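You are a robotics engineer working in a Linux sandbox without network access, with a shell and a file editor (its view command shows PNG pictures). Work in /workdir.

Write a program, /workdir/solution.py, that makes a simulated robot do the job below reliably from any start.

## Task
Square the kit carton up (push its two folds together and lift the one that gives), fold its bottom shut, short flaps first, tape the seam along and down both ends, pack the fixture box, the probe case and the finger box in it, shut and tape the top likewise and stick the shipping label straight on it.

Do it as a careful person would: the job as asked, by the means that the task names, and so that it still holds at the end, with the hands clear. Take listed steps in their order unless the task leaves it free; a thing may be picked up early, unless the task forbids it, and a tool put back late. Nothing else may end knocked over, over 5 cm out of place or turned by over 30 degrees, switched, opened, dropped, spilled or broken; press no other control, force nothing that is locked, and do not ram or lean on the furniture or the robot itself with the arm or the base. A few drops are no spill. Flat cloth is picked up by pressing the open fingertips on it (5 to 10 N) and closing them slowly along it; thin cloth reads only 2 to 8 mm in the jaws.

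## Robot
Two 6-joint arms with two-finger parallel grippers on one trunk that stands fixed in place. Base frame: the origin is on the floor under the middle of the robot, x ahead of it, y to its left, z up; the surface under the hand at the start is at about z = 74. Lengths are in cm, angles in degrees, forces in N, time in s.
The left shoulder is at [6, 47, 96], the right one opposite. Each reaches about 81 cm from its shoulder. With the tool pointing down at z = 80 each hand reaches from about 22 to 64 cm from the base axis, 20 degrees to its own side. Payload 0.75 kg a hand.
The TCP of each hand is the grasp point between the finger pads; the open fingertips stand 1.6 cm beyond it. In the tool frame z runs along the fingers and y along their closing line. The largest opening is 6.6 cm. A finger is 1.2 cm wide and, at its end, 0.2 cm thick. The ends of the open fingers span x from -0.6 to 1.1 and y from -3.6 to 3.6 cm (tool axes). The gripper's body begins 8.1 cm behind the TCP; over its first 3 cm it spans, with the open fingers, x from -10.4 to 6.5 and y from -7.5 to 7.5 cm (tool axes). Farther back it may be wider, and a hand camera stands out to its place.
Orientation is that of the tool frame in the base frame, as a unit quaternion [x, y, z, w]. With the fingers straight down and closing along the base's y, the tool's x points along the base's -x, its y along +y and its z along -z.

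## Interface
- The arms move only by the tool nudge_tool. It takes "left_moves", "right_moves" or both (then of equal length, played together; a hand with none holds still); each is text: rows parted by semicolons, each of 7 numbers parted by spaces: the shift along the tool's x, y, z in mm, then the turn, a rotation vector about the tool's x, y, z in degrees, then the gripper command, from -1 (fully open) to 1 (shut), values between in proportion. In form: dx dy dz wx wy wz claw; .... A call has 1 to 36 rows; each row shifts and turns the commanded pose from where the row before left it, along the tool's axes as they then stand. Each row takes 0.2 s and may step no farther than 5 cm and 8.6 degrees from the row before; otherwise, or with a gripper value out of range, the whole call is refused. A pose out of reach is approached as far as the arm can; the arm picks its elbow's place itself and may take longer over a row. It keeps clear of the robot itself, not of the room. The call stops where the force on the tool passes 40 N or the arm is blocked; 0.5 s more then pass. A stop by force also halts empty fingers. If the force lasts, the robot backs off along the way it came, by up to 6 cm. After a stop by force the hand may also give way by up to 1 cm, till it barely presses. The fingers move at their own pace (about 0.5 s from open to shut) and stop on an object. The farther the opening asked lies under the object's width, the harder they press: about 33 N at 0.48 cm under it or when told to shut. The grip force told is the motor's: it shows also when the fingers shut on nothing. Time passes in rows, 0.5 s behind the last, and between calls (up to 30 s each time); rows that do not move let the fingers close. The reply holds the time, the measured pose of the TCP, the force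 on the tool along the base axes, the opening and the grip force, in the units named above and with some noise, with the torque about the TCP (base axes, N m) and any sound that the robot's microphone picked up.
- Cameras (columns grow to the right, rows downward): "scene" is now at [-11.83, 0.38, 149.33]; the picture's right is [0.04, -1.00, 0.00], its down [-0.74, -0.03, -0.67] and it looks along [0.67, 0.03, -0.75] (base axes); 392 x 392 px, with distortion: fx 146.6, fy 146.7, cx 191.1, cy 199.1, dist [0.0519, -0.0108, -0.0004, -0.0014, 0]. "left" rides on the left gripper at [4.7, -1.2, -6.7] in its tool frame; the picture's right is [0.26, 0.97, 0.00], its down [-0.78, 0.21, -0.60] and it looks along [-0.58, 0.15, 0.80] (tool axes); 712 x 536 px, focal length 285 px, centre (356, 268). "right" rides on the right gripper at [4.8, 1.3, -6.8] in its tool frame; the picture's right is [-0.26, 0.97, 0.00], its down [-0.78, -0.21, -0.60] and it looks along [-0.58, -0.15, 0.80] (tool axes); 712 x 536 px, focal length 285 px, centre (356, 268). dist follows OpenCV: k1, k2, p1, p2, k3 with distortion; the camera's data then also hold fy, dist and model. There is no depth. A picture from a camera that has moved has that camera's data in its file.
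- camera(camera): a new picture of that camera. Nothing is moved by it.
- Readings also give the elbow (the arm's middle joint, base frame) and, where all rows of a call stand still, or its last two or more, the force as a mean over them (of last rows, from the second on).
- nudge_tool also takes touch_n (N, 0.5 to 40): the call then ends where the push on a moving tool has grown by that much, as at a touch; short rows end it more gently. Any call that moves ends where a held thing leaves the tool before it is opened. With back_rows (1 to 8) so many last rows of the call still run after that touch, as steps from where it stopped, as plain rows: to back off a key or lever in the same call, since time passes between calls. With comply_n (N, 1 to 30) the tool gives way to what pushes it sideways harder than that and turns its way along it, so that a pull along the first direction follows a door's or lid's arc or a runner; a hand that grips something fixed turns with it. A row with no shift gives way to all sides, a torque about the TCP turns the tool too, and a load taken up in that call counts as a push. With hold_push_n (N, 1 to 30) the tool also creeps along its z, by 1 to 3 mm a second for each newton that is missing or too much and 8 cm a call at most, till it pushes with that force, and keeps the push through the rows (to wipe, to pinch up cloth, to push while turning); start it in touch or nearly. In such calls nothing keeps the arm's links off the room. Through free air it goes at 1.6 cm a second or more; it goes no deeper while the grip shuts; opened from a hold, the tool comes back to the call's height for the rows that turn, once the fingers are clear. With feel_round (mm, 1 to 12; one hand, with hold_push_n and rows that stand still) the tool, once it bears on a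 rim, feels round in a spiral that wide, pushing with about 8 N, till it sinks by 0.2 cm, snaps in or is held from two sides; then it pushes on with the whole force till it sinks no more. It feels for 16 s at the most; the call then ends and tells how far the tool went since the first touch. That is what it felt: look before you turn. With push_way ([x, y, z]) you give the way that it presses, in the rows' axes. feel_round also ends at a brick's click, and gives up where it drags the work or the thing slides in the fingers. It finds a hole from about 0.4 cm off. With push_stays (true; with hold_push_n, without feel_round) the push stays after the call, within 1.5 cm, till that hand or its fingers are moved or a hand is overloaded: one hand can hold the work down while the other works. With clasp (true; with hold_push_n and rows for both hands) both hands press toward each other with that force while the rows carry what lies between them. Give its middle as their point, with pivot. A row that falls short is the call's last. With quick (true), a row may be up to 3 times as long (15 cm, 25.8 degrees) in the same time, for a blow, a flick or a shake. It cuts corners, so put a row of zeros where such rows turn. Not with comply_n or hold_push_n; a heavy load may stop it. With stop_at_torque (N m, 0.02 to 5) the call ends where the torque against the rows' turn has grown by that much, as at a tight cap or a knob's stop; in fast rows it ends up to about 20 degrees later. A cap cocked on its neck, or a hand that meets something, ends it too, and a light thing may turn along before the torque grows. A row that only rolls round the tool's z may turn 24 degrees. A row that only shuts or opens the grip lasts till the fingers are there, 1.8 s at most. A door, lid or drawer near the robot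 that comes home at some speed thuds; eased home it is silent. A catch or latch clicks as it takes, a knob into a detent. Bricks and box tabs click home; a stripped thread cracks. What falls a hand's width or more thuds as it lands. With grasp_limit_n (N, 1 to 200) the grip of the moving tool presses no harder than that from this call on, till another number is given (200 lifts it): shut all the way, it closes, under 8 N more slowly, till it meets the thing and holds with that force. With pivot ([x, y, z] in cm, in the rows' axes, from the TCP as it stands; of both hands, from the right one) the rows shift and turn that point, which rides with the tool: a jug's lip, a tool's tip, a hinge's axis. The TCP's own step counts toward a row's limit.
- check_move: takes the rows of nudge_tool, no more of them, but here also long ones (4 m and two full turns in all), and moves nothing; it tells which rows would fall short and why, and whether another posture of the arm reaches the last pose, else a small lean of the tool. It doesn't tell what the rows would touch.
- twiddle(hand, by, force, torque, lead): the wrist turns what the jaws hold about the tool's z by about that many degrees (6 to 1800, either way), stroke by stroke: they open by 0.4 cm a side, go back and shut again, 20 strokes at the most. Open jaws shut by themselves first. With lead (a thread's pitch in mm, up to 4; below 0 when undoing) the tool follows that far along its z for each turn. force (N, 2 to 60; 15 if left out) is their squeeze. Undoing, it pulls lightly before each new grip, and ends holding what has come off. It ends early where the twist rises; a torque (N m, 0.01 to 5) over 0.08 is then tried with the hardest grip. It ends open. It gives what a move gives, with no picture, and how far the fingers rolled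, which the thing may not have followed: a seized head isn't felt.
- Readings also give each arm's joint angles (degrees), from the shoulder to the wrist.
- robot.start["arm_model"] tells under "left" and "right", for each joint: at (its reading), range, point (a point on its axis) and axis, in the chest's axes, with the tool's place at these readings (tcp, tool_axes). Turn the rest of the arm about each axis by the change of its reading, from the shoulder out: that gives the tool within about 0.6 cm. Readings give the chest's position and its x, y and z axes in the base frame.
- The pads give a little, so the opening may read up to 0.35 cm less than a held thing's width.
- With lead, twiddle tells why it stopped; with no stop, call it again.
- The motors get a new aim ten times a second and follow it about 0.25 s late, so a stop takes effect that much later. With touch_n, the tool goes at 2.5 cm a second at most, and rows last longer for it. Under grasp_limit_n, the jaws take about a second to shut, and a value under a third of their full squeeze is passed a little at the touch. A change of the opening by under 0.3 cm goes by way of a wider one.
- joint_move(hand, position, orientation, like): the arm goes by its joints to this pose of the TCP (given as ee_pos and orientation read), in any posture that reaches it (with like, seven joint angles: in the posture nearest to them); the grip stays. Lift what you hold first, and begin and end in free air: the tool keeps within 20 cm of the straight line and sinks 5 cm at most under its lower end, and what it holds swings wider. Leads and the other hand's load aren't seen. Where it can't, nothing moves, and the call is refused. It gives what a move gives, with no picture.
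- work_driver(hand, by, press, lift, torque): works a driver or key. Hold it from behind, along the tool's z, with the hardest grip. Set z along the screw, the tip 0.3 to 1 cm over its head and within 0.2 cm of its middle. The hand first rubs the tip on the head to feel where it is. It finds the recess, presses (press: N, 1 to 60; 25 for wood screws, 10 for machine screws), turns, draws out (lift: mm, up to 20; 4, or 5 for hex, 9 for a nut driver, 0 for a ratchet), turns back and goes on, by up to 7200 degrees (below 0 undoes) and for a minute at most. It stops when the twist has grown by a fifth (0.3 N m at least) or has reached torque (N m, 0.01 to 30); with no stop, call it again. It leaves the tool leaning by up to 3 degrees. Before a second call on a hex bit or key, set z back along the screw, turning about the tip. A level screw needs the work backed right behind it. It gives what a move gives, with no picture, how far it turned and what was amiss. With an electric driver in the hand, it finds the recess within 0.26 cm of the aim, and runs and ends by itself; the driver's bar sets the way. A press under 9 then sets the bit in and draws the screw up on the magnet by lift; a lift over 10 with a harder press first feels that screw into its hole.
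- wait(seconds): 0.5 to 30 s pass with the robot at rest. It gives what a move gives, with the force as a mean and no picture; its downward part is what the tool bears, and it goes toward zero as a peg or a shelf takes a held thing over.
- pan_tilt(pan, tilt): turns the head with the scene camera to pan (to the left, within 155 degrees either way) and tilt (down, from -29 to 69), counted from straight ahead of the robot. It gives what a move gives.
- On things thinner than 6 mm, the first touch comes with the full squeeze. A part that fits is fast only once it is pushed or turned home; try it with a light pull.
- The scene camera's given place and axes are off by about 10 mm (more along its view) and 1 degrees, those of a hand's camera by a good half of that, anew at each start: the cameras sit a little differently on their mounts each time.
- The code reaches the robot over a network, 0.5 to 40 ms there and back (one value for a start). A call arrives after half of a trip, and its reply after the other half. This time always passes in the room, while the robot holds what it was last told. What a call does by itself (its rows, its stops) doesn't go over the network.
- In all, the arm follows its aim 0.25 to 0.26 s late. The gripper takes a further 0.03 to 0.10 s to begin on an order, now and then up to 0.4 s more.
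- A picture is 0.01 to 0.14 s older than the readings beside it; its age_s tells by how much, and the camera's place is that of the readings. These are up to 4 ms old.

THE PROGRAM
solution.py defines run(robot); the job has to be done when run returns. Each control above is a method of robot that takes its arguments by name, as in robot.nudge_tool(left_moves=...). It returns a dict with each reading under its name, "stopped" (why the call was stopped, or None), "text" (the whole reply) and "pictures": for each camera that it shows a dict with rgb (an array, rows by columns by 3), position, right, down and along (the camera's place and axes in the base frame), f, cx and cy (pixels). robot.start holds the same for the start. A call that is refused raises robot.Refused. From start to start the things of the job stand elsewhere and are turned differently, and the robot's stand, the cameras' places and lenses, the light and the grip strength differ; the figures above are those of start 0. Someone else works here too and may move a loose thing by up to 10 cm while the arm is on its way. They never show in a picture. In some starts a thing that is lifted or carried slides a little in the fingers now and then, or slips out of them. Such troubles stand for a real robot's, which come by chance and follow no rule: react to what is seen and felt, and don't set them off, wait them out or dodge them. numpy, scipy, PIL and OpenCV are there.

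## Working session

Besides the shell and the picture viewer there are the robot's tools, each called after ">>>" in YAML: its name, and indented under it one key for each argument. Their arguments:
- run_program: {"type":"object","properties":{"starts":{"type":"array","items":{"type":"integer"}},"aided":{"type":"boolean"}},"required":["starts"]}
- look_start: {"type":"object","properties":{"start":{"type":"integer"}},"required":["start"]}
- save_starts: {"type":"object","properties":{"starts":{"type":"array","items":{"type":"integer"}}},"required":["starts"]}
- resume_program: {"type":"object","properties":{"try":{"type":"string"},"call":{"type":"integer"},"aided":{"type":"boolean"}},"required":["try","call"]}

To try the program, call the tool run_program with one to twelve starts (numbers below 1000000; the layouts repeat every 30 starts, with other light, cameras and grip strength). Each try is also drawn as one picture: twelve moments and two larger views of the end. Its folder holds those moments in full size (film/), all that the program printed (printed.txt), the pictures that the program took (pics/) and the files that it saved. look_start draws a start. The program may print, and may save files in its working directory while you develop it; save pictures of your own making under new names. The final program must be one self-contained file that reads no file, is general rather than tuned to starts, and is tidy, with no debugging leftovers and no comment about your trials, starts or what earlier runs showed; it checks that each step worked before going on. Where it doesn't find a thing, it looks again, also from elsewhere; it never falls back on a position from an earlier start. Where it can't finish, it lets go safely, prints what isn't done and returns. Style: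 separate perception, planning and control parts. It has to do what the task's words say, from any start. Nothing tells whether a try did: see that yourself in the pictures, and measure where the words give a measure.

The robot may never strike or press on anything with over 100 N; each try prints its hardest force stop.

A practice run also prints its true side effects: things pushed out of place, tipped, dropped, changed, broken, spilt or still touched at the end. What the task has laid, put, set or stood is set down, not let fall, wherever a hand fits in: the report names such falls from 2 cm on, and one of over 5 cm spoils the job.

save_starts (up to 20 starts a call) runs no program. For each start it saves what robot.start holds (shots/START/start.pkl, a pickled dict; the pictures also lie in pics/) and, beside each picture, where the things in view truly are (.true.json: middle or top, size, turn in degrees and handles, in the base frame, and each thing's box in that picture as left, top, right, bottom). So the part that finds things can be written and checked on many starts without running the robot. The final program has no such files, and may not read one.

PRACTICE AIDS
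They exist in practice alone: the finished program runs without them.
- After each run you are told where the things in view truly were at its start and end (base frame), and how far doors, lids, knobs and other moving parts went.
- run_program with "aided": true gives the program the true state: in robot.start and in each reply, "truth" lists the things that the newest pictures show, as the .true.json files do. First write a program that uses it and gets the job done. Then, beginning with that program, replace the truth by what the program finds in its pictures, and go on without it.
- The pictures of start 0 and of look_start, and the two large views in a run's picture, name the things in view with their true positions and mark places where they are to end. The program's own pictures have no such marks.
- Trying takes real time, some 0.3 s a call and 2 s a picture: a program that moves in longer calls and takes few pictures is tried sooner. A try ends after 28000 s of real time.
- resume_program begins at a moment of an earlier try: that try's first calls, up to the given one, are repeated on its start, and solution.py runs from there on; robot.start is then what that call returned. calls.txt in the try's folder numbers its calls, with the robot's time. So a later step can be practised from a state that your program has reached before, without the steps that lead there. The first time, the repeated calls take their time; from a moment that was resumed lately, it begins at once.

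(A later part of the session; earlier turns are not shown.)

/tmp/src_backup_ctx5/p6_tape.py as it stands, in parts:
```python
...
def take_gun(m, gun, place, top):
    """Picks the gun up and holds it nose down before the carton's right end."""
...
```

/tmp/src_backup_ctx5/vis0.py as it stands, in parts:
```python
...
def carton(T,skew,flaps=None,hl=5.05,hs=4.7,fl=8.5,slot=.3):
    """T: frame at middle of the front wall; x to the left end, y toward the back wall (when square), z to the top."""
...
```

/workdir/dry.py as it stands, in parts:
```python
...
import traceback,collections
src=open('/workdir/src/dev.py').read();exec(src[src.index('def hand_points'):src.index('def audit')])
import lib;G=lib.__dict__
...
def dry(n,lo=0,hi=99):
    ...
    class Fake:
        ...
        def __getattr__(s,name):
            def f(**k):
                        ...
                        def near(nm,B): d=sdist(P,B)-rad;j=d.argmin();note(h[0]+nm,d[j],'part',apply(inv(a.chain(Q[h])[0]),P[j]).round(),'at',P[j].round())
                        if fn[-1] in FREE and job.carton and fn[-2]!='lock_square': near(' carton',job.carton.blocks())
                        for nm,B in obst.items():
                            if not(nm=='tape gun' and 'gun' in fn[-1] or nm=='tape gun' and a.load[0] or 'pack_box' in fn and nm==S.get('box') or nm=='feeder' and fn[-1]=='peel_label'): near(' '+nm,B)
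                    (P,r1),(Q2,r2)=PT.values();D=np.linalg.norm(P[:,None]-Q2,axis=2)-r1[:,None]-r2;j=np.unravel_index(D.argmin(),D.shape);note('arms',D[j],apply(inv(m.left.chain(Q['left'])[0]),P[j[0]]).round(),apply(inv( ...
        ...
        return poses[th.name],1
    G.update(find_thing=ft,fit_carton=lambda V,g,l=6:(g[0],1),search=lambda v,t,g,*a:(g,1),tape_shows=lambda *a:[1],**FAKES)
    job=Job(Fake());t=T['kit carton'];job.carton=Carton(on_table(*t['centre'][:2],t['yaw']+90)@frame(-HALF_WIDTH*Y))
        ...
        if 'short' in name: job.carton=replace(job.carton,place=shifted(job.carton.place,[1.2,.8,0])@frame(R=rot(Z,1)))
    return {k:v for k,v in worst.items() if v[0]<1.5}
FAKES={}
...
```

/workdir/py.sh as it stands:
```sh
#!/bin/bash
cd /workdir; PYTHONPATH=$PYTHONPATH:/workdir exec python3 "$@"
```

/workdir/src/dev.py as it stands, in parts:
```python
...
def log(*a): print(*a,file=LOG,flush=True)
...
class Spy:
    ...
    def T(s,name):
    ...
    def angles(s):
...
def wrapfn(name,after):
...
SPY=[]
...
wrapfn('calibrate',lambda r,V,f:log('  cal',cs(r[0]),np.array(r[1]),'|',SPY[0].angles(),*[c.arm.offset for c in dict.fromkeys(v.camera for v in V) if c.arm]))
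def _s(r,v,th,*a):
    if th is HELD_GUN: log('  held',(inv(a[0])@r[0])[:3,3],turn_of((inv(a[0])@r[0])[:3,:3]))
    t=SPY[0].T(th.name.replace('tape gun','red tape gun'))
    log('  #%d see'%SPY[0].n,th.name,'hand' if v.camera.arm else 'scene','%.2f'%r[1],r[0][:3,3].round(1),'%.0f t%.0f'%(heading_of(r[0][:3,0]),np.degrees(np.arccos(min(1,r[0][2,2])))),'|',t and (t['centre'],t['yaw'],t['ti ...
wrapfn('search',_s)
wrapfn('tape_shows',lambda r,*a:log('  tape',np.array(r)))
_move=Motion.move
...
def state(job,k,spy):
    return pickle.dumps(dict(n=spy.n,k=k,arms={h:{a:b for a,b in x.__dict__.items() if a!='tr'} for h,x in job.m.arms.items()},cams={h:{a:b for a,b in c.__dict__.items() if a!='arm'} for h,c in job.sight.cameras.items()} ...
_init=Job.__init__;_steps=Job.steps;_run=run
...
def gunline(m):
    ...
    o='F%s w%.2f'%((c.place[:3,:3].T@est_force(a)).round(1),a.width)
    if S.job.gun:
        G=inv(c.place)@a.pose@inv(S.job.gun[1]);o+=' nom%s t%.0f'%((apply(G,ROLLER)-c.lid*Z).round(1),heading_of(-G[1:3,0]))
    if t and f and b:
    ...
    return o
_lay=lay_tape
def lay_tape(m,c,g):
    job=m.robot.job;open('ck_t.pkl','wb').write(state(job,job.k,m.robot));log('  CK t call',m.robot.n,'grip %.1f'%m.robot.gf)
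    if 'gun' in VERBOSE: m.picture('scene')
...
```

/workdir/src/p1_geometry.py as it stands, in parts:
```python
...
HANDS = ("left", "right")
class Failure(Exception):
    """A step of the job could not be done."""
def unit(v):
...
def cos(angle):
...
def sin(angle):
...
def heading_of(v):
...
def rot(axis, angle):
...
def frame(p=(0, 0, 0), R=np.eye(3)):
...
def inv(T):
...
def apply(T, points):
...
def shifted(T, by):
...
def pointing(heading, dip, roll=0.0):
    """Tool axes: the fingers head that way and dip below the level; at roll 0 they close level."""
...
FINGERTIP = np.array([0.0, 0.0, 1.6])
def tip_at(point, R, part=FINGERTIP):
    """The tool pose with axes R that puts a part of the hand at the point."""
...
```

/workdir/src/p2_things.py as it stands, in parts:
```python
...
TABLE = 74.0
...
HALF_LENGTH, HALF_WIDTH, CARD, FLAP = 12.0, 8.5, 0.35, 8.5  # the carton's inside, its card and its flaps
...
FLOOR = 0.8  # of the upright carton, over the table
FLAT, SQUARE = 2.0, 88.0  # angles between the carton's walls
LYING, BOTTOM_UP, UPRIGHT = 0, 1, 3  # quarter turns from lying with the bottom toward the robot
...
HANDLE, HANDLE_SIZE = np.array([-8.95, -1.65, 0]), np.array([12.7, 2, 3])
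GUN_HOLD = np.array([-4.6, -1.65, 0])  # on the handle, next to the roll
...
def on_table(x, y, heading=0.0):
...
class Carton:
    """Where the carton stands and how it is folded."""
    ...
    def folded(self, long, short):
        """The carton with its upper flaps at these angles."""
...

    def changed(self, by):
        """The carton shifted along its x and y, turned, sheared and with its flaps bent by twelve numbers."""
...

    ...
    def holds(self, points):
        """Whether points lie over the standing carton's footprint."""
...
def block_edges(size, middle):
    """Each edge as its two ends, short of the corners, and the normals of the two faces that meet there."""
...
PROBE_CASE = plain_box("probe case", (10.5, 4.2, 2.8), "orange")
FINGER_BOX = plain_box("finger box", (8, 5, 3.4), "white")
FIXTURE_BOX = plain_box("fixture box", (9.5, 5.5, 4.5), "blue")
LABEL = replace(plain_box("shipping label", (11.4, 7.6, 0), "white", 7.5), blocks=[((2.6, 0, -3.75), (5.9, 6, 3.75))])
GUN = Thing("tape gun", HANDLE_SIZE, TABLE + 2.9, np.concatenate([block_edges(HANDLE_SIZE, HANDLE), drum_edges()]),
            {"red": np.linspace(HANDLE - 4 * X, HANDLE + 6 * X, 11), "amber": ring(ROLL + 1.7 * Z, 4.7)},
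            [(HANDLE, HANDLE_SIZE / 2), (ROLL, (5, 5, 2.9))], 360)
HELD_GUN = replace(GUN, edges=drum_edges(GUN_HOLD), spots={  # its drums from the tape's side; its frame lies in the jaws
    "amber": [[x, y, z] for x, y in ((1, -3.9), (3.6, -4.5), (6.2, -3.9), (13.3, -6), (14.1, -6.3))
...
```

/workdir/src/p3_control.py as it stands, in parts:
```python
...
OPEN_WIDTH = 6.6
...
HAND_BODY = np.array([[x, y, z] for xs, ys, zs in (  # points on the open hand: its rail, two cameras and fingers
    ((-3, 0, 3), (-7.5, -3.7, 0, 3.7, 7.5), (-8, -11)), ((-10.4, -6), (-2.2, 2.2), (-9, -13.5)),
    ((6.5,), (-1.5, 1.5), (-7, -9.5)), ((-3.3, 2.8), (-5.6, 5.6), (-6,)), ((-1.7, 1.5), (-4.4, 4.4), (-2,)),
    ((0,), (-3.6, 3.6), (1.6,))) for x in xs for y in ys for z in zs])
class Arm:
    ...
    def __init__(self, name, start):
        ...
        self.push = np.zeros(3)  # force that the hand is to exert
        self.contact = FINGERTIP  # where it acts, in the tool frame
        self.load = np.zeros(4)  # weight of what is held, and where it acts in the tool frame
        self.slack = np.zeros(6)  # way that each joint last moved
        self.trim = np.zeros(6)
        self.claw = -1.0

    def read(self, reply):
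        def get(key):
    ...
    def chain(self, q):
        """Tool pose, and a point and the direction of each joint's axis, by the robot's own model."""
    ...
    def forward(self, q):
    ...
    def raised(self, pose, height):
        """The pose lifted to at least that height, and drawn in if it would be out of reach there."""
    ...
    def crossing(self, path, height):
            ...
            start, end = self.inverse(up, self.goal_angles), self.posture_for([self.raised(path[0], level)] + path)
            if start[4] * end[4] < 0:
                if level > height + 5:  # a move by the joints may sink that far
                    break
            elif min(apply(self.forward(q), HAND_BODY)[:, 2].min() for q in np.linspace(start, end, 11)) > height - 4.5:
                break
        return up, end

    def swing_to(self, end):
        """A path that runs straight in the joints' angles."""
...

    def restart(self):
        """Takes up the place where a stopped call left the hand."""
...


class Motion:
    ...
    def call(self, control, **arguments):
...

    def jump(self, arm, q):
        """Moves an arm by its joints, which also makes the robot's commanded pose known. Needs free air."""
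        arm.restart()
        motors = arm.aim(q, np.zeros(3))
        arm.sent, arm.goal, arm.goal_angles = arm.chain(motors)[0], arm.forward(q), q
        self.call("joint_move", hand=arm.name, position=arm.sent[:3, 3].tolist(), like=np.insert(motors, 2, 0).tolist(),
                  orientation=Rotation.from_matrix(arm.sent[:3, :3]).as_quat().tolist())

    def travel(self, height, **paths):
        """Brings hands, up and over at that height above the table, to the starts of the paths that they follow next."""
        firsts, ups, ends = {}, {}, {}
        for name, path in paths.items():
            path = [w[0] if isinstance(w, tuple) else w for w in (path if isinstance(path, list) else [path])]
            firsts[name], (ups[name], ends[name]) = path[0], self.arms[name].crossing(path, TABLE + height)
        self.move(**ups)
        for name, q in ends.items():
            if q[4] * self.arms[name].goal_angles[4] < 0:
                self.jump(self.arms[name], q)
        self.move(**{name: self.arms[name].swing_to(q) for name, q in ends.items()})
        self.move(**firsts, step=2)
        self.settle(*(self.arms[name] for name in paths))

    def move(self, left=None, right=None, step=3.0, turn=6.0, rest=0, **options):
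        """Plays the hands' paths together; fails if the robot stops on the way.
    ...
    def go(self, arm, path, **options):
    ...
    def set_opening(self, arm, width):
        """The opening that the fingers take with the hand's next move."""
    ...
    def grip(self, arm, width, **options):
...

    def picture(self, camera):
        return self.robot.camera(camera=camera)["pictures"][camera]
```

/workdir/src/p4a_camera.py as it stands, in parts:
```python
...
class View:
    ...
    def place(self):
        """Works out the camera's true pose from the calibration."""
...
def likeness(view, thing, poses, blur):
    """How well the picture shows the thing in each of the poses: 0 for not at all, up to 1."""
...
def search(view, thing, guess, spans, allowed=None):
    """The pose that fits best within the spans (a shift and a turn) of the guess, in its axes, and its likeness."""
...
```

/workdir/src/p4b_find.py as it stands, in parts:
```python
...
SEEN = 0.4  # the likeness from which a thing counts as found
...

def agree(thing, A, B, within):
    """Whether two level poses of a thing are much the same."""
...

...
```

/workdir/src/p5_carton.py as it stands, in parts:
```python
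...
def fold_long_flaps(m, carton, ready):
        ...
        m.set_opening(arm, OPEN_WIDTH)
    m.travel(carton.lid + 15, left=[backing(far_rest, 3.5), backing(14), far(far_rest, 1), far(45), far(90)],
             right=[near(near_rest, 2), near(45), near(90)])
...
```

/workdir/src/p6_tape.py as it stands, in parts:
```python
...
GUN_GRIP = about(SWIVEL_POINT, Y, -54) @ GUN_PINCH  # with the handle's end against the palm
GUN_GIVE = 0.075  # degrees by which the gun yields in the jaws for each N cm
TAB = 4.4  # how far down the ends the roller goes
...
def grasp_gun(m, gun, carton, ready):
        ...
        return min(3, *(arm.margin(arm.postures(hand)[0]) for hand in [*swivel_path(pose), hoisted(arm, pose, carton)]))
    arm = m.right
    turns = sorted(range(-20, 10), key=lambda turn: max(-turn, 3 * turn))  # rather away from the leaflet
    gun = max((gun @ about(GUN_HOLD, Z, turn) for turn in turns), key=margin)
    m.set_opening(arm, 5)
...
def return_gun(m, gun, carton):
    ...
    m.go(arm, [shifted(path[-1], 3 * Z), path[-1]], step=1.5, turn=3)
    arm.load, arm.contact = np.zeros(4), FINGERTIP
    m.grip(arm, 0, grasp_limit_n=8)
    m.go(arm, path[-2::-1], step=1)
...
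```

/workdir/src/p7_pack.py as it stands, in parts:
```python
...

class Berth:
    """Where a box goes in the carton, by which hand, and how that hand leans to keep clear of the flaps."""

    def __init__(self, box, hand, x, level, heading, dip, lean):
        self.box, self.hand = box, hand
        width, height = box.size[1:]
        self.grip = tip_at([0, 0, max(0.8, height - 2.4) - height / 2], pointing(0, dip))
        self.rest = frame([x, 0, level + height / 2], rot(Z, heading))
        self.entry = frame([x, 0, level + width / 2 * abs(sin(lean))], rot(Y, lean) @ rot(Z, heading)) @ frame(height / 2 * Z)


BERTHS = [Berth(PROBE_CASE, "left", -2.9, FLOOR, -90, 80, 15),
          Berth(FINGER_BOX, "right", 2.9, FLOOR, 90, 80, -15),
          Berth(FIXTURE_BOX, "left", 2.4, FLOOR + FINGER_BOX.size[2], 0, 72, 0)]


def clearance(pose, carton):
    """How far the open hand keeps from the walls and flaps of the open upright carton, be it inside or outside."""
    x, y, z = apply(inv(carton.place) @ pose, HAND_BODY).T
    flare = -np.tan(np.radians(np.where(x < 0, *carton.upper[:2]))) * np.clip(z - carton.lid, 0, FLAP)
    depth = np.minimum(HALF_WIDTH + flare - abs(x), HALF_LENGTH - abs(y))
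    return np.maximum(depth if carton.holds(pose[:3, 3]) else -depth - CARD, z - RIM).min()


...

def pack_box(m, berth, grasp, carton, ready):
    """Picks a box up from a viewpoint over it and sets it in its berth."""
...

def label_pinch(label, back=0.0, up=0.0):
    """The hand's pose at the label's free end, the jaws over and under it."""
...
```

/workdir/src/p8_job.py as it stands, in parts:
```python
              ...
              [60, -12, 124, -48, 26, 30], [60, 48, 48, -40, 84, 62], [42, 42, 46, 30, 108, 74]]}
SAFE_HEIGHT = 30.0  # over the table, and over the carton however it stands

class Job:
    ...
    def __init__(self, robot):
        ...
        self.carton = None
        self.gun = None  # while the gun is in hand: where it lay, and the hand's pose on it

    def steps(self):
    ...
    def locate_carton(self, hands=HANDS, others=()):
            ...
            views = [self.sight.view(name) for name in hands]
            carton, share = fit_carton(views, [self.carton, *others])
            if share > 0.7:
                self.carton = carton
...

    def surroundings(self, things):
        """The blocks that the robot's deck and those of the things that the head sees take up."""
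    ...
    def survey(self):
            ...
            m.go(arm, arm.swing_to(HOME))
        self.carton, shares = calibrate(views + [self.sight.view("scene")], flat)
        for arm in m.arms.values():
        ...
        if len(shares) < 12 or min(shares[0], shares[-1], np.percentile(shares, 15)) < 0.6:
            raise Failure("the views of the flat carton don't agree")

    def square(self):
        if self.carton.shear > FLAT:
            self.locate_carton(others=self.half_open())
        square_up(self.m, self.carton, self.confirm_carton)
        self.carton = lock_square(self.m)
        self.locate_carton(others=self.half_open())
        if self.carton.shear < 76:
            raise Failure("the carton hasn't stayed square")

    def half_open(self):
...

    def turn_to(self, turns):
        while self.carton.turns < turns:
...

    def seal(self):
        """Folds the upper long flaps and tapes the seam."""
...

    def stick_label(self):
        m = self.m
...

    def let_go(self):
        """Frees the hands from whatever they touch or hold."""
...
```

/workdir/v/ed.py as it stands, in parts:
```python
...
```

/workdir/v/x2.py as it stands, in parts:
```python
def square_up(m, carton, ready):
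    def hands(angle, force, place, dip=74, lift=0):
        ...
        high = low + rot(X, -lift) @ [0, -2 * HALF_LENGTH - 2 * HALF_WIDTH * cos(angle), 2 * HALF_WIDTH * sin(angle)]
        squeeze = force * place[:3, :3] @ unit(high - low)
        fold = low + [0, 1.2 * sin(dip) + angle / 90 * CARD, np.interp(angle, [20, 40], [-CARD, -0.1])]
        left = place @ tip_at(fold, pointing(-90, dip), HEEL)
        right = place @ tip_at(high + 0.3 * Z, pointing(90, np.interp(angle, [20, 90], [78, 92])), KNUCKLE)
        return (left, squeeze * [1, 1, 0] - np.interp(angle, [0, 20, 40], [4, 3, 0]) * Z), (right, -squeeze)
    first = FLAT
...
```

```bash
cd /workdir && PYTHONPATH=v python3 - <<'E'
from ed import *
# --- control
cut('p3','            if start[4] * end[4] < 0:\n','        return up, end','''            if min(apply(self.forward(q), HAND_BODY)[:, 2].min() for q in np.linspace(start, end, 11)) > height - 4.5:
                break
''')
cut('p3','    def jump(self','    def travel(','''    def jump(self, arm, q):
        """Moves an arm by its joints, which also makes the robot's commanded pose known. Needs free air."""
        arm.slack, arm.trim = np.zeros(6), np.zeros(6)
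        motors = arm.aim(q, np.zeros(3))
        aim = arm.chain(motors)[0]
        self.call("joint_move", hand=arm.name, position=aim[:3, 3].tolist(), like=np.insert(motors, 2, 0).tolist(),
                  orientation=Rotation.from_matrix(aim[:3, :3]).as_quat().tolist())
        arm.sent, arm.goal, arm.goal_angles, arm.push = aim, arm.forward(q), q, np.zeros(3)

    def swing(self, **ends):
        """Moves arms straight in their joints' angles. Rows can't take a wrist through its straight position."""
        for name, end in ends.items():
            arm, start = self.arms[name], self.arms[name].goal_angles
            arm.trim = np.zeros(6)
            if start[4] * end[4] < 0:
                before, after = np.clip((abs(start[4]) + np.array([-15, 15])) / abs(end[4] - start[4]), 0, 1)
                self.go(arm, arm.swing_to(start + before * (end - start)))
                self.jump(arm, start + after * (end - start))
        self.move(**{name: self.arms[name].swing_to(end) for name, end in ends.items()})

''')
cut('p3','        for name, q in ends.items():\n            if q[4] *','        self.move(**firsts','        self.swing(**ends)\n')
sub('p3','''    def picture(self''','''    def back_off(self, height):
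        """Draws both hands back and up from whatever they touch, and makes their commanded poses known again."""
        self.move(**{name: shifted(arm.goal, 4 * Z - 1.5 * arm.goal[:3, 2]) for name, arm in self.arms.items()},
                  step=1, grasp_limit_n=200)
        self.move(**{name: arm.raised(arm.goal, TABLE + height) for name, arm in self.arms.items()}, step=2)
        for arm in self.arms.values():
            self.jump(arm, arm.angles)

    def picture(self''')
# --- things
sub('p2','''    def changed(self, by):''','''    def variants(self):
        """What else a step that was broken off may have left of it."""
        if self.turns == LYING:
            return [Carton(self.place @ frame(HALF_WIDTH * (cos(self.shear) - cos(shear)) * Y), LYING, shear)
                    for shear in (FLAT, 30, 80)]
        return [self.folded(*angles) for angles in ((0, 0), (-5, 92), (53, 92), (90, 92))] * (self.turns in (BOTTOM_UP, UPRIGHT))

    def changed(self, by):''')
sub('p2','HELD_GUN = replace','''GUN_HANDLE = replace(GUN, edges=block_edges(HANDLE_SIZE, HANDLE), spots={"red": GUN.spots["red"]})
HELD_GUN = replace''')
# --- carton
sub('p5','''        squeeze = force * place[:3, :3] @ unit(high - low)
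''','''        way = place[:3, :3] @ unit(high - low)
        brace = np.interp(angle, [0, 20, 40], [4, 3, 0]) + max(0, force - 15)  # the table's friction backs the left hand
''')
sub('p5','''(left, squeeze * [1, 1, 0] - np.interp(angle, [0, 20, 40], [4, 3, 0]) * Z), (right, -squeeze)''','''(left, min(force, 15) * way * [1, 1, 0] - brace * Z), (right, -force * way)''')
sub('p5','''    m.travel(carton.lid + 15, left=[backing''','''    if far_rest > 35:  # both have been down before, and the left hand's two fingers press them home
        hold, force = far(90, moment=85)
        m.travel(carton.lid + 15, left=[shifted(hold, 8 * Z), hold])
        ready()
        m.go(m.left, [shifted(hold, 5 * Z), (shifted(hold, 3 * Z), force), (hold, 1.3 * force), (hold, force)], step=0.6, rest=1)
        return carton.folded(90, 92)
    m.travel(carton.lid + 15, left=[backing''')
# --- tape
sub('p6','''    arm = m.right
    path = swivel_path(gun)
    m.go(arm, arm.swing_to''','''    """Lays the gun back as it was raised."""
    arm = m.right
    path = swivel_path(gun @ frame(-NOSE_CREEP * X))
    m.go(arm, arm.swing_to''')
sub('p6','GUN_GIVE =','NOSE_CREEP = 1.2  # how far the gun slides ahead as its handle is lowered\nGUN_GIVE =')
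sub('p6','''    arm.load, arm.contact = np.zeros(4), FINGERTIP
''','''    arm.unload()
''')
sub('p3','''    def restart(self):''','''    def unload(self):
        self.contact = FINGERTIP  # where the push acts, in the tool frame
        self.load = np.zeros(4)  # weight of what is held, and where it acts in the tool frame

    def restart(self):''')
cut('p3','        self.contact = FINGERTIP  # where it acts','        self.slack = np.zeros(6)  #','')
sub('p3','''        self.claw = -1.0
''','''        self.claw = -1.0
        self.unload()
''')
# --- pack
cut('p7','class Berth:','def clearance','''class Berth:
    """Where a box goes in the carton, by which hand, and how that hand leans to keep clear of the flaps."""

    def __init__(self, box, hand, x, level, heading, dip, lean, play):
        self.box, self.hand = box, hand
        self.play = play  # how far it may lie toward an end before it is in a short flap's way
        width, height = box.size[1:]
        self.grip = tip_at([0, 0, max(0.8, height - 2.4) - height / 2], pointing(0, dip))
        self.rest = frame([x, 0, level + height / 2], rot(Z, heading))
        self.entry = frame([x, 0, level + width / 2 * abs(sin(lean))], rot(Y, lean) @ rot(Z, heading)) @ frame(height / 2 * Z)

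    def has(self, pose):
        """Whether a box with that pose in the carton's frame lies in the berth."""
        x, y, z = abs(pose[:3, 3] - self.rest[:3, 3])
        return x < 1.2 and y < self.play and z < 1 and abs(pose[:3, 0] @ self.rest[:3, 0]) > cos(10)


BERTHS = [Berth(PROBE_CASE, "left", -2.9, FLOOR, -90, 80, 15, 0.55),
          Berth(FINGER_BOX, "right", 2.9, FLOOR, 90, 80, -15, 1.2),
          Berth(FIXTURE_BOX, "left", 2.4, FLOOR + FINGER_BOX.size[2], 0, 72, 0, 0.55)]


''')
cut('p7','def pack_box','def label_pinch','''def pick_box(m, berth, grasp, carton, ready):
    arm, inside = m.arms[berth.hand], carton.holds(grasp[:3, 3])
    m.set_opening(arm, berth.box.size[1] + (1.2 if inside else 2.4))
    m.travel(RIM + 5.5, **{arm.name: [shifted(grasp, 9 * Z), grasp]})
    ready()
    m.go(arm, shifted(grasp, 4 * Z), step=1.5)
    m.go(arm, grasp, step=0.7)
    m.grip(arm, 0)
    if abs(arm.width - berth.box.size[1]) > 0.7:
        raise Failure(f"the {berth.box.name} isn't in the jaws")


def set_box_down(m, berth, down):
    """Carries the box in the hand over the carton's rim, sets it down with the hand at a pose, and lets it go."""
    arm = m.arms[berth.hand]
    m.go(arm, shifted(arm.goal, 5 * Z), step=1.5)
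    m.travel(RIM + 5.5, **{arm.name: [shifted(down, 2.5 * Z), down]})
    m.go(arm, down, step=0.5, rest=1)
    if arm.width < berth.box.size[1] - 0.7:
        raise Failure(f"the {berth.box.name} has slipped out")
    m.grip(arm, berth.box.size[1] + 0.9)
    m.go(arm, shifted(down, 4 * Z), step=1)


''')
# --- job
sub('p8','''        self.gun = None  # while the gun is in hand: where it lay, and the hand's pose on it
''','''        self.put_back = None  # while a hand holds a box or the gun: the way to put it back
        self.lifted = set()  # names of the things that have been picked up
''')
sub('p8','''            carton, share = fit_carton(views, [self.carton, *others])
            if share > 0.7:''','''            carton, share = fit_carton(views, [self.carton, *others])
            if share > 0.7:''')
sub('p8','''    def surroundings(self, things):''','''    def look_inside(self, arm, box, level):
        """The pose of a box that lies in the carton, at that level or any other, or None."""
        middle = apply(self.carton.place, [0, 0, level])
        self.m.set_opening(arm, OPEN_WIDTH)
        for turn in (0, 25):
            axes = pointing(heading_of(middle - arm.shoulder) + turn * arm.side, 100)
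            self.m.travel(RIM + 6, **{arm.name: self.sight.viewpoint(arm, middle, axes, 38 - level)})
            pose, score = find_inside(self.sight.view(arm.name), box, self.carton, level)
            if score > SEEN:
                return pose
        return None

    def surroundings(self, things):''')
sub('p4b','''def agree(''','''def find_inside(view, box, carton, level):
    """A box in the upright carton: its pose and likeness. It is taken to lie at that level unless another pose fits much better."""
    def at(height):
        return find_thing(view, box, apply(carton.place, [0, 0, height + box.size[2] / 2]), (11, 11), carton.holds)
    found = at(level)
    for height in {FLOOR, FLOOR + 3} - {level} if found[1] < 0.6 else ():
        found = max(found, at(height), key=lambda other: other[1] - 0.1 * (other is not found))
    if 0.15 < found[1] < 0.55:
        found = max(found, search(view, box, found[0], [1.5, 1.5, 2, 35, 25, 8]), key=lambda other: other[1] - 0.1 * (other is not found))
    return found


def agree(''')
cut('p8','    def square(self):','    def turn_to','''    def square(self):
        if self.carton.shear < 76:
            square_up(self.m, self.carton, self.confirm_carton)
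            self.carton = lock_square(self.m)
            self.locate_carton(others=self.carton.variants())
        if self.carton.shear < 76:
            raise Failure("the carton hasn't stayed square")

''')
cut('p8','    def seal(self):','    def stick_label','''    def take_gun(self):
        """Picks the gun up. Gives the hand's pose on it, as the other hand sees it."""
        m = self.m
        found = self.approach(m.right, GUN, lambda pose: pose[:3, :3] @ pointing(0, 90), 32)
        gun = grasp_gun(m, found, self.carton, lambda: self.confirm(m.right, GUN_HANDLE, found))
        self.put_back = m.right, lambda: return_gun(m, gun, self.carton)
        raise_gun(m, gun, self.carton)
        held, score = search(self.sight.view("left"), HELD_GUN, m.right.pose @ inv(GUN_GRIP) @ frame(GUN_HOLD), [1.2, 0, 1, 0, 30, 0])
        if score < SEEN:
            raise Failure("the tape gun isn't seen in the hand")
        return frame(GUN_HOLD) @ inv(held) @ m.right.pose

    def seal(self):
        """Folds the upper long flaps and tapes the seam."""
        m = self.m
        self.carton = fold_long_flaps(m, self.carton, self.confirm_carton)
        self.locate_carton(["right"])
        lay_tape(m, self.carton, self.take_gun())
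        self.empty_hand()
        end = apply(self.carton.place, [0, -HALF_LENGTH, self.carton.lid - 2])
        m.travel(SAFE_HEIGHT, right=self.sight.viewpoint(m.right, end, pointing(115, 58), 24))
        views = [self.sight.view("right")] + self.locate_carton(others=[self.carton.folded(53, 92)])
        if min(tape_shows(views, self.carton)) < 0.7:
            raise Failure("the tape doesn't cover the seam and both ends")

    def pack(self, berth):
        """Sets a box in its berth, be it from the table or from where it has come to lie in the carton."""
        def grasp_at(pose):
            return box_grasp(arm, berth, pose, self.carton, obstacles)
        m, arm, box, rank = self.m, self.m.arms[berth.hand], berth.box, BERTHS.index(berth)
        self.go_home()
        obstacles = self.surroundings([LABEL, GUN] + [later.box for later in BERTHS[rank + 1:]])
        obstacles += [(self.carton.place @ filled.rest, filled.box.size / 2) for filled in BERTHS[:rank]]
        pose = self.look_inside(arm, box, berth.level) if box.name in self.lifted else None
        if pose is None:
            pose = self.approach(arm, box, lambda pose: grasp_at(pose)[:3, :3], 24)
        grasp = grasp_at(pose)
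        pick_box(m, berth, grasp, self.carton, lambda: self.confirm(arm, box, pose))
        self.lifted.add(box.name)
        self.put_back = arm, lambda: set_box_down(m, berth, grasp)
        set_box_down(m, berth, self.carton.place @ berth.entry @ berth.grip)
        self.put_back = None
        self.locate_carton()
        self.go_home([name for name in HANDS if name != arm.name])
        packed = self.look_inside(arm, box, berth.level)
        if packed is None or not berth.has(inv(self.carton.place) @ packed):
            raise Failure(f"the {box.name} doesn't lie in its place")

''')
sub('p7','self.box, self.hand = box, hand','self.box, self.hand, self.level = box, hand, level')
cut('p8','    def let_go(self):',None,'''    def empty_hand(self):
        """Puts back the box or the gun that a hand holds, unless it has slipped out."""
        (arm, put_back), self.put_back = self.put_back, None
        if arm.width > 1:
            put_back()
        arm.unload()

    def let_go(self):
        """Frees the hands from whatever they touch or hold."""
        for _ in range(3):
            try:
                self.m.back_off(SAFE_HEIGHT + 12 * (self.m.right.load[0] > 0))
                if self.put_back:
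                    self.empty_hand()
                return
            except Failure as failure:
                print(f"Withdrawing the hands: {failure}.")

    def attempt(self, name, step):
        """Does a step; after a failure it looks at the carton anew and begins again. Tells whether it succeeded."""
        for count in range(TRIES_PER_STEP):
            try:
                if count and step != self.survey:
                    self.locate_carton(others=self.carton.variants())
                step()
                return True
            except Failure as failure:
                print(f"Trying to {name}: {failure}.")
                self.let_go()
        return False


def run(robot):
    job = Job(robot)
    steps = job.steps()
    for done, (name, step) in enumerate(steps):
        if not job.attempt(name, step):
            print("Not done: " + "; ".join(name for name, _ in steps[done:]) + ".")
            return
    print("The carton is packed, taped and labelled.")
''')
sub('p8','SAFE_HEIGHT = 30.0','TRIES_PER_STEP = 5\nSAFE_HEIGHT = 30.0')
sub('p8','if count and step != self.survey:','if count and self.carton:')
sub('p8','''        self.carton, shares = calibrate(''','''        carton, shares = calibrate(''')
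sub('p8','''don't agree")
''','''don't agree")
        self.carton = carton
''')
sub('src/dev.py',"if a not in('m','sight')","if a not in('m','sight','put_back')")
sub('src/dev.py',"    if S.job.gun:\n        G=inv(c.place)@a.pose@inv(S.job.gun[1])","    if GRIP:\n        G=inv(c.place)@a.pose@inv(GRIP[0])")
sub('src/dev.py',"    job=m.robot.job;open('ck_t.pkl'","    GRIP[:]=[g];job=m.robot.job;open('ck_t.pkl'")
sub('src/dev.py',"_lay=lay_tape","GRIP=[];_lay=lay_tape")
sub('src/dev.py',"def _s(r,v,th,*a):\n","def _s(r,v,th,*a):\n    if 'surroundings' in [f.name for f in traceback.extract_stack()] and r[1]>SEEN: return\n")
sub('src/dev.py',"wrapfn('tape_shows'","""wrapfn('find_inside',lambda r,v,b,c,l:log('  inside',b.name,'%.2f'%r[1],(inv(c.place)@r[0])[:3,3].round(1),'%.0f'%heading_of((inv(c.place)@r[0])[:3,0]),'| true',trueinside(b,c)))
def trueinside(b,c):
    S=SPY[0];t,f,k=S.T(b.name),S.T('kit carton'),S.T('kit carton back wall')
    if t and f and k: return apply(inv(on_table(*((np.array(f['centre'])+k['centre'])/2)[:2],f['yaw']+90)),t['centre']).round(1),t['yaw']-f['yaw']-90,t['tilt']
wrapfn('tape_shows'""")
sub('dry.py',"G.update(find_thing=ft,","G.update(find_thing=ft,find_inside=lambda v,b,c,l:(c.place@[x for x in BERTHS if x.box is b][0].rest,1),")
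sub('dry.py',"'pack_box' in fn and nm","('pick_box' in fn or 'set_box_down' in fn or 'look_inside' in fn or 'pack' in fn and 'locate_carton' in fn) and nm")
sub('dry.py',"fn[-2]!='lock_square'","fn[-2] not in('lock_square','set_box_down')")
sub('dry.py',"if v[0]<1.5","if v[0]<1")
E
export OMP_NUM_THREADS=1; time ./py.sh dry.py '[0,1,7,11,12,14,15,19,25,27]' 1 16
```

```text
1 lock_square l probe case | 12:0.9 (1) part [ 7.  2. -7.] at [46. 19. 76.]
1 square_up l fixture box | 14:-0.0 (1) part [ 2. -3. -4.] at [35. 20. 78.]
1 square_up l probe case | 12:-0.0 15:0.3 11:0.4 19:0.9 (4) part [  6.   2. -10.] at [46. 19. 76.]
1 square_up r finger box | 7:-0.8 19:-0.5 1:0.6 (3) part [1. 3. 2.] at [ 38. -28.  76.]
1 square_up r tape gun | 25:-1.0 (1) part [ 1. -4. -1.] at [ 42. -29.  78.]
4 grasp_gun r finger box | 12:0.4 (1) part [-1. -3.  2.] at [ 43. -45.  76.]
4 return_gun r finger box | 12:-0.5 (1) part [-1. -3.  2.] at [ 42. -46.  76.]
6 carry l feeder | 14:-0.0 1:0.1 (2) part [  3.   7. -11.] at [49. 24. 81.]
6 carry r tape gun | 25:0.4 (1) part [ 3. -7. -8.] at [ 48. -27.  80.]
8 pick_box l feeder | 1:0.6 (1) part [ 7. -2. -7.] at [60. 27. 81.]
9 pick_box r tape gun | 11:-0.6 12:0.9 (2) part [-2. -4. -1.] at [ 38. -32.  78.]
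14 lay_label/travel l margin | 15:0.7 (1) [  55   24   76  -69   79 -174]
real	1m14.090s
user	2m2.202s
sys	0m0.413s
```

```bash
cd /workdir && wc -l src/*.py && cat mk.sh sum.sh res.sh
```

```text
   110 src/base0.py
   132 src/base1.py
   165 src/dev.py
   128 src/dev_old.py
    25 src/e1.py
    19 src/e10.py
     9 src/e11.py
    20 src/e12.py
    22 src/e13.py
    46 src/e14.py
    25 src/e15.py
    25 src/e16.py
    21 src/e17.py
    26 src/e18.py
    19 src/e19.py
    11 src/e2.py
    12 src/e20.py
    23 src/e21.py
    18 src/e22.py
    27 src/e23.py
     9 src/e24.py
    15 src/e25.py
    18 src/e26.py
    15 src/e27.py
    16 src/e28.py
    17 src/e29.py
    22 src/e3.py
    24 src/e30.py
    25 src/e4.py
    14 src/e5.py
    18 src/e6.py
    17 src/e7.py
    14 src/e8.py
    19 src/e9.py
    11 src/p0_head.py
    94 src/p1_geometry.py
   145 src/p2_things.py
   299 src/p3_control.py
   188 src/p4a_camera.py
   119 src/p4b_find.py
   183 src/p5_carton.py
   125 src/p6_tape.py
   124 src/p7_pack.py
   278 src/p8_job.py
    43 src/vis0.py
  2735 total
#!/bin/bash
# mk.sh 'python settings' [checkpoint.pkl]   (dev build);  mk.sh final  (plain build)
cd /workdir
if [ "$1" = final ]; then cat src/p[0-9]*.py > solution.py; else
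if [ -n "$2" ]; then ST="STATE='$(base64 -w0 $2)'"; else ST="STATE=None"; fi
(cat src/p[0-9]*.py src/dev.py; echo "$ST"; echo "$1") > solution.py; fi
python3 -m py_compile solution.py
#!/bin/bash
# sum.sh n [pattern]: summary of the last n runs
cd /workdir
for R in $(ls -d runs/*/ | sort | tail -n ${1:-1}); do echo "== $R $(grep -o 'grip [0-9.]*' $R/log.txt | head -1) $(tail -n 1 $R/log.txt)"
awk -v pat="${2:-zzzz}" '/^STEP/{s=$0;n=0;next} /FAIL|AUDIT|Trace|Error| ! |  tape / || $0~pat{ if($0~/heard: (rip|snap)(, (rip|snap))*$/ || $0~/tape \[1. 1. 1.\]/) next; if(n==0)print s; n++; if(n<7||$0~/FAIL/)print substr($0,1,190)}' $R/log.txt; grep -v "^Trying" $R/printed.txt | tail -n 4 | cut -c1-150; done
#!/bin/bash
# see log only
cd /workdir; R=$(./last.sh); echo $R; cat $R/log.txt | cut -c1-${1:-200} | uniq; tail -n 5 $R/printed.txt
```

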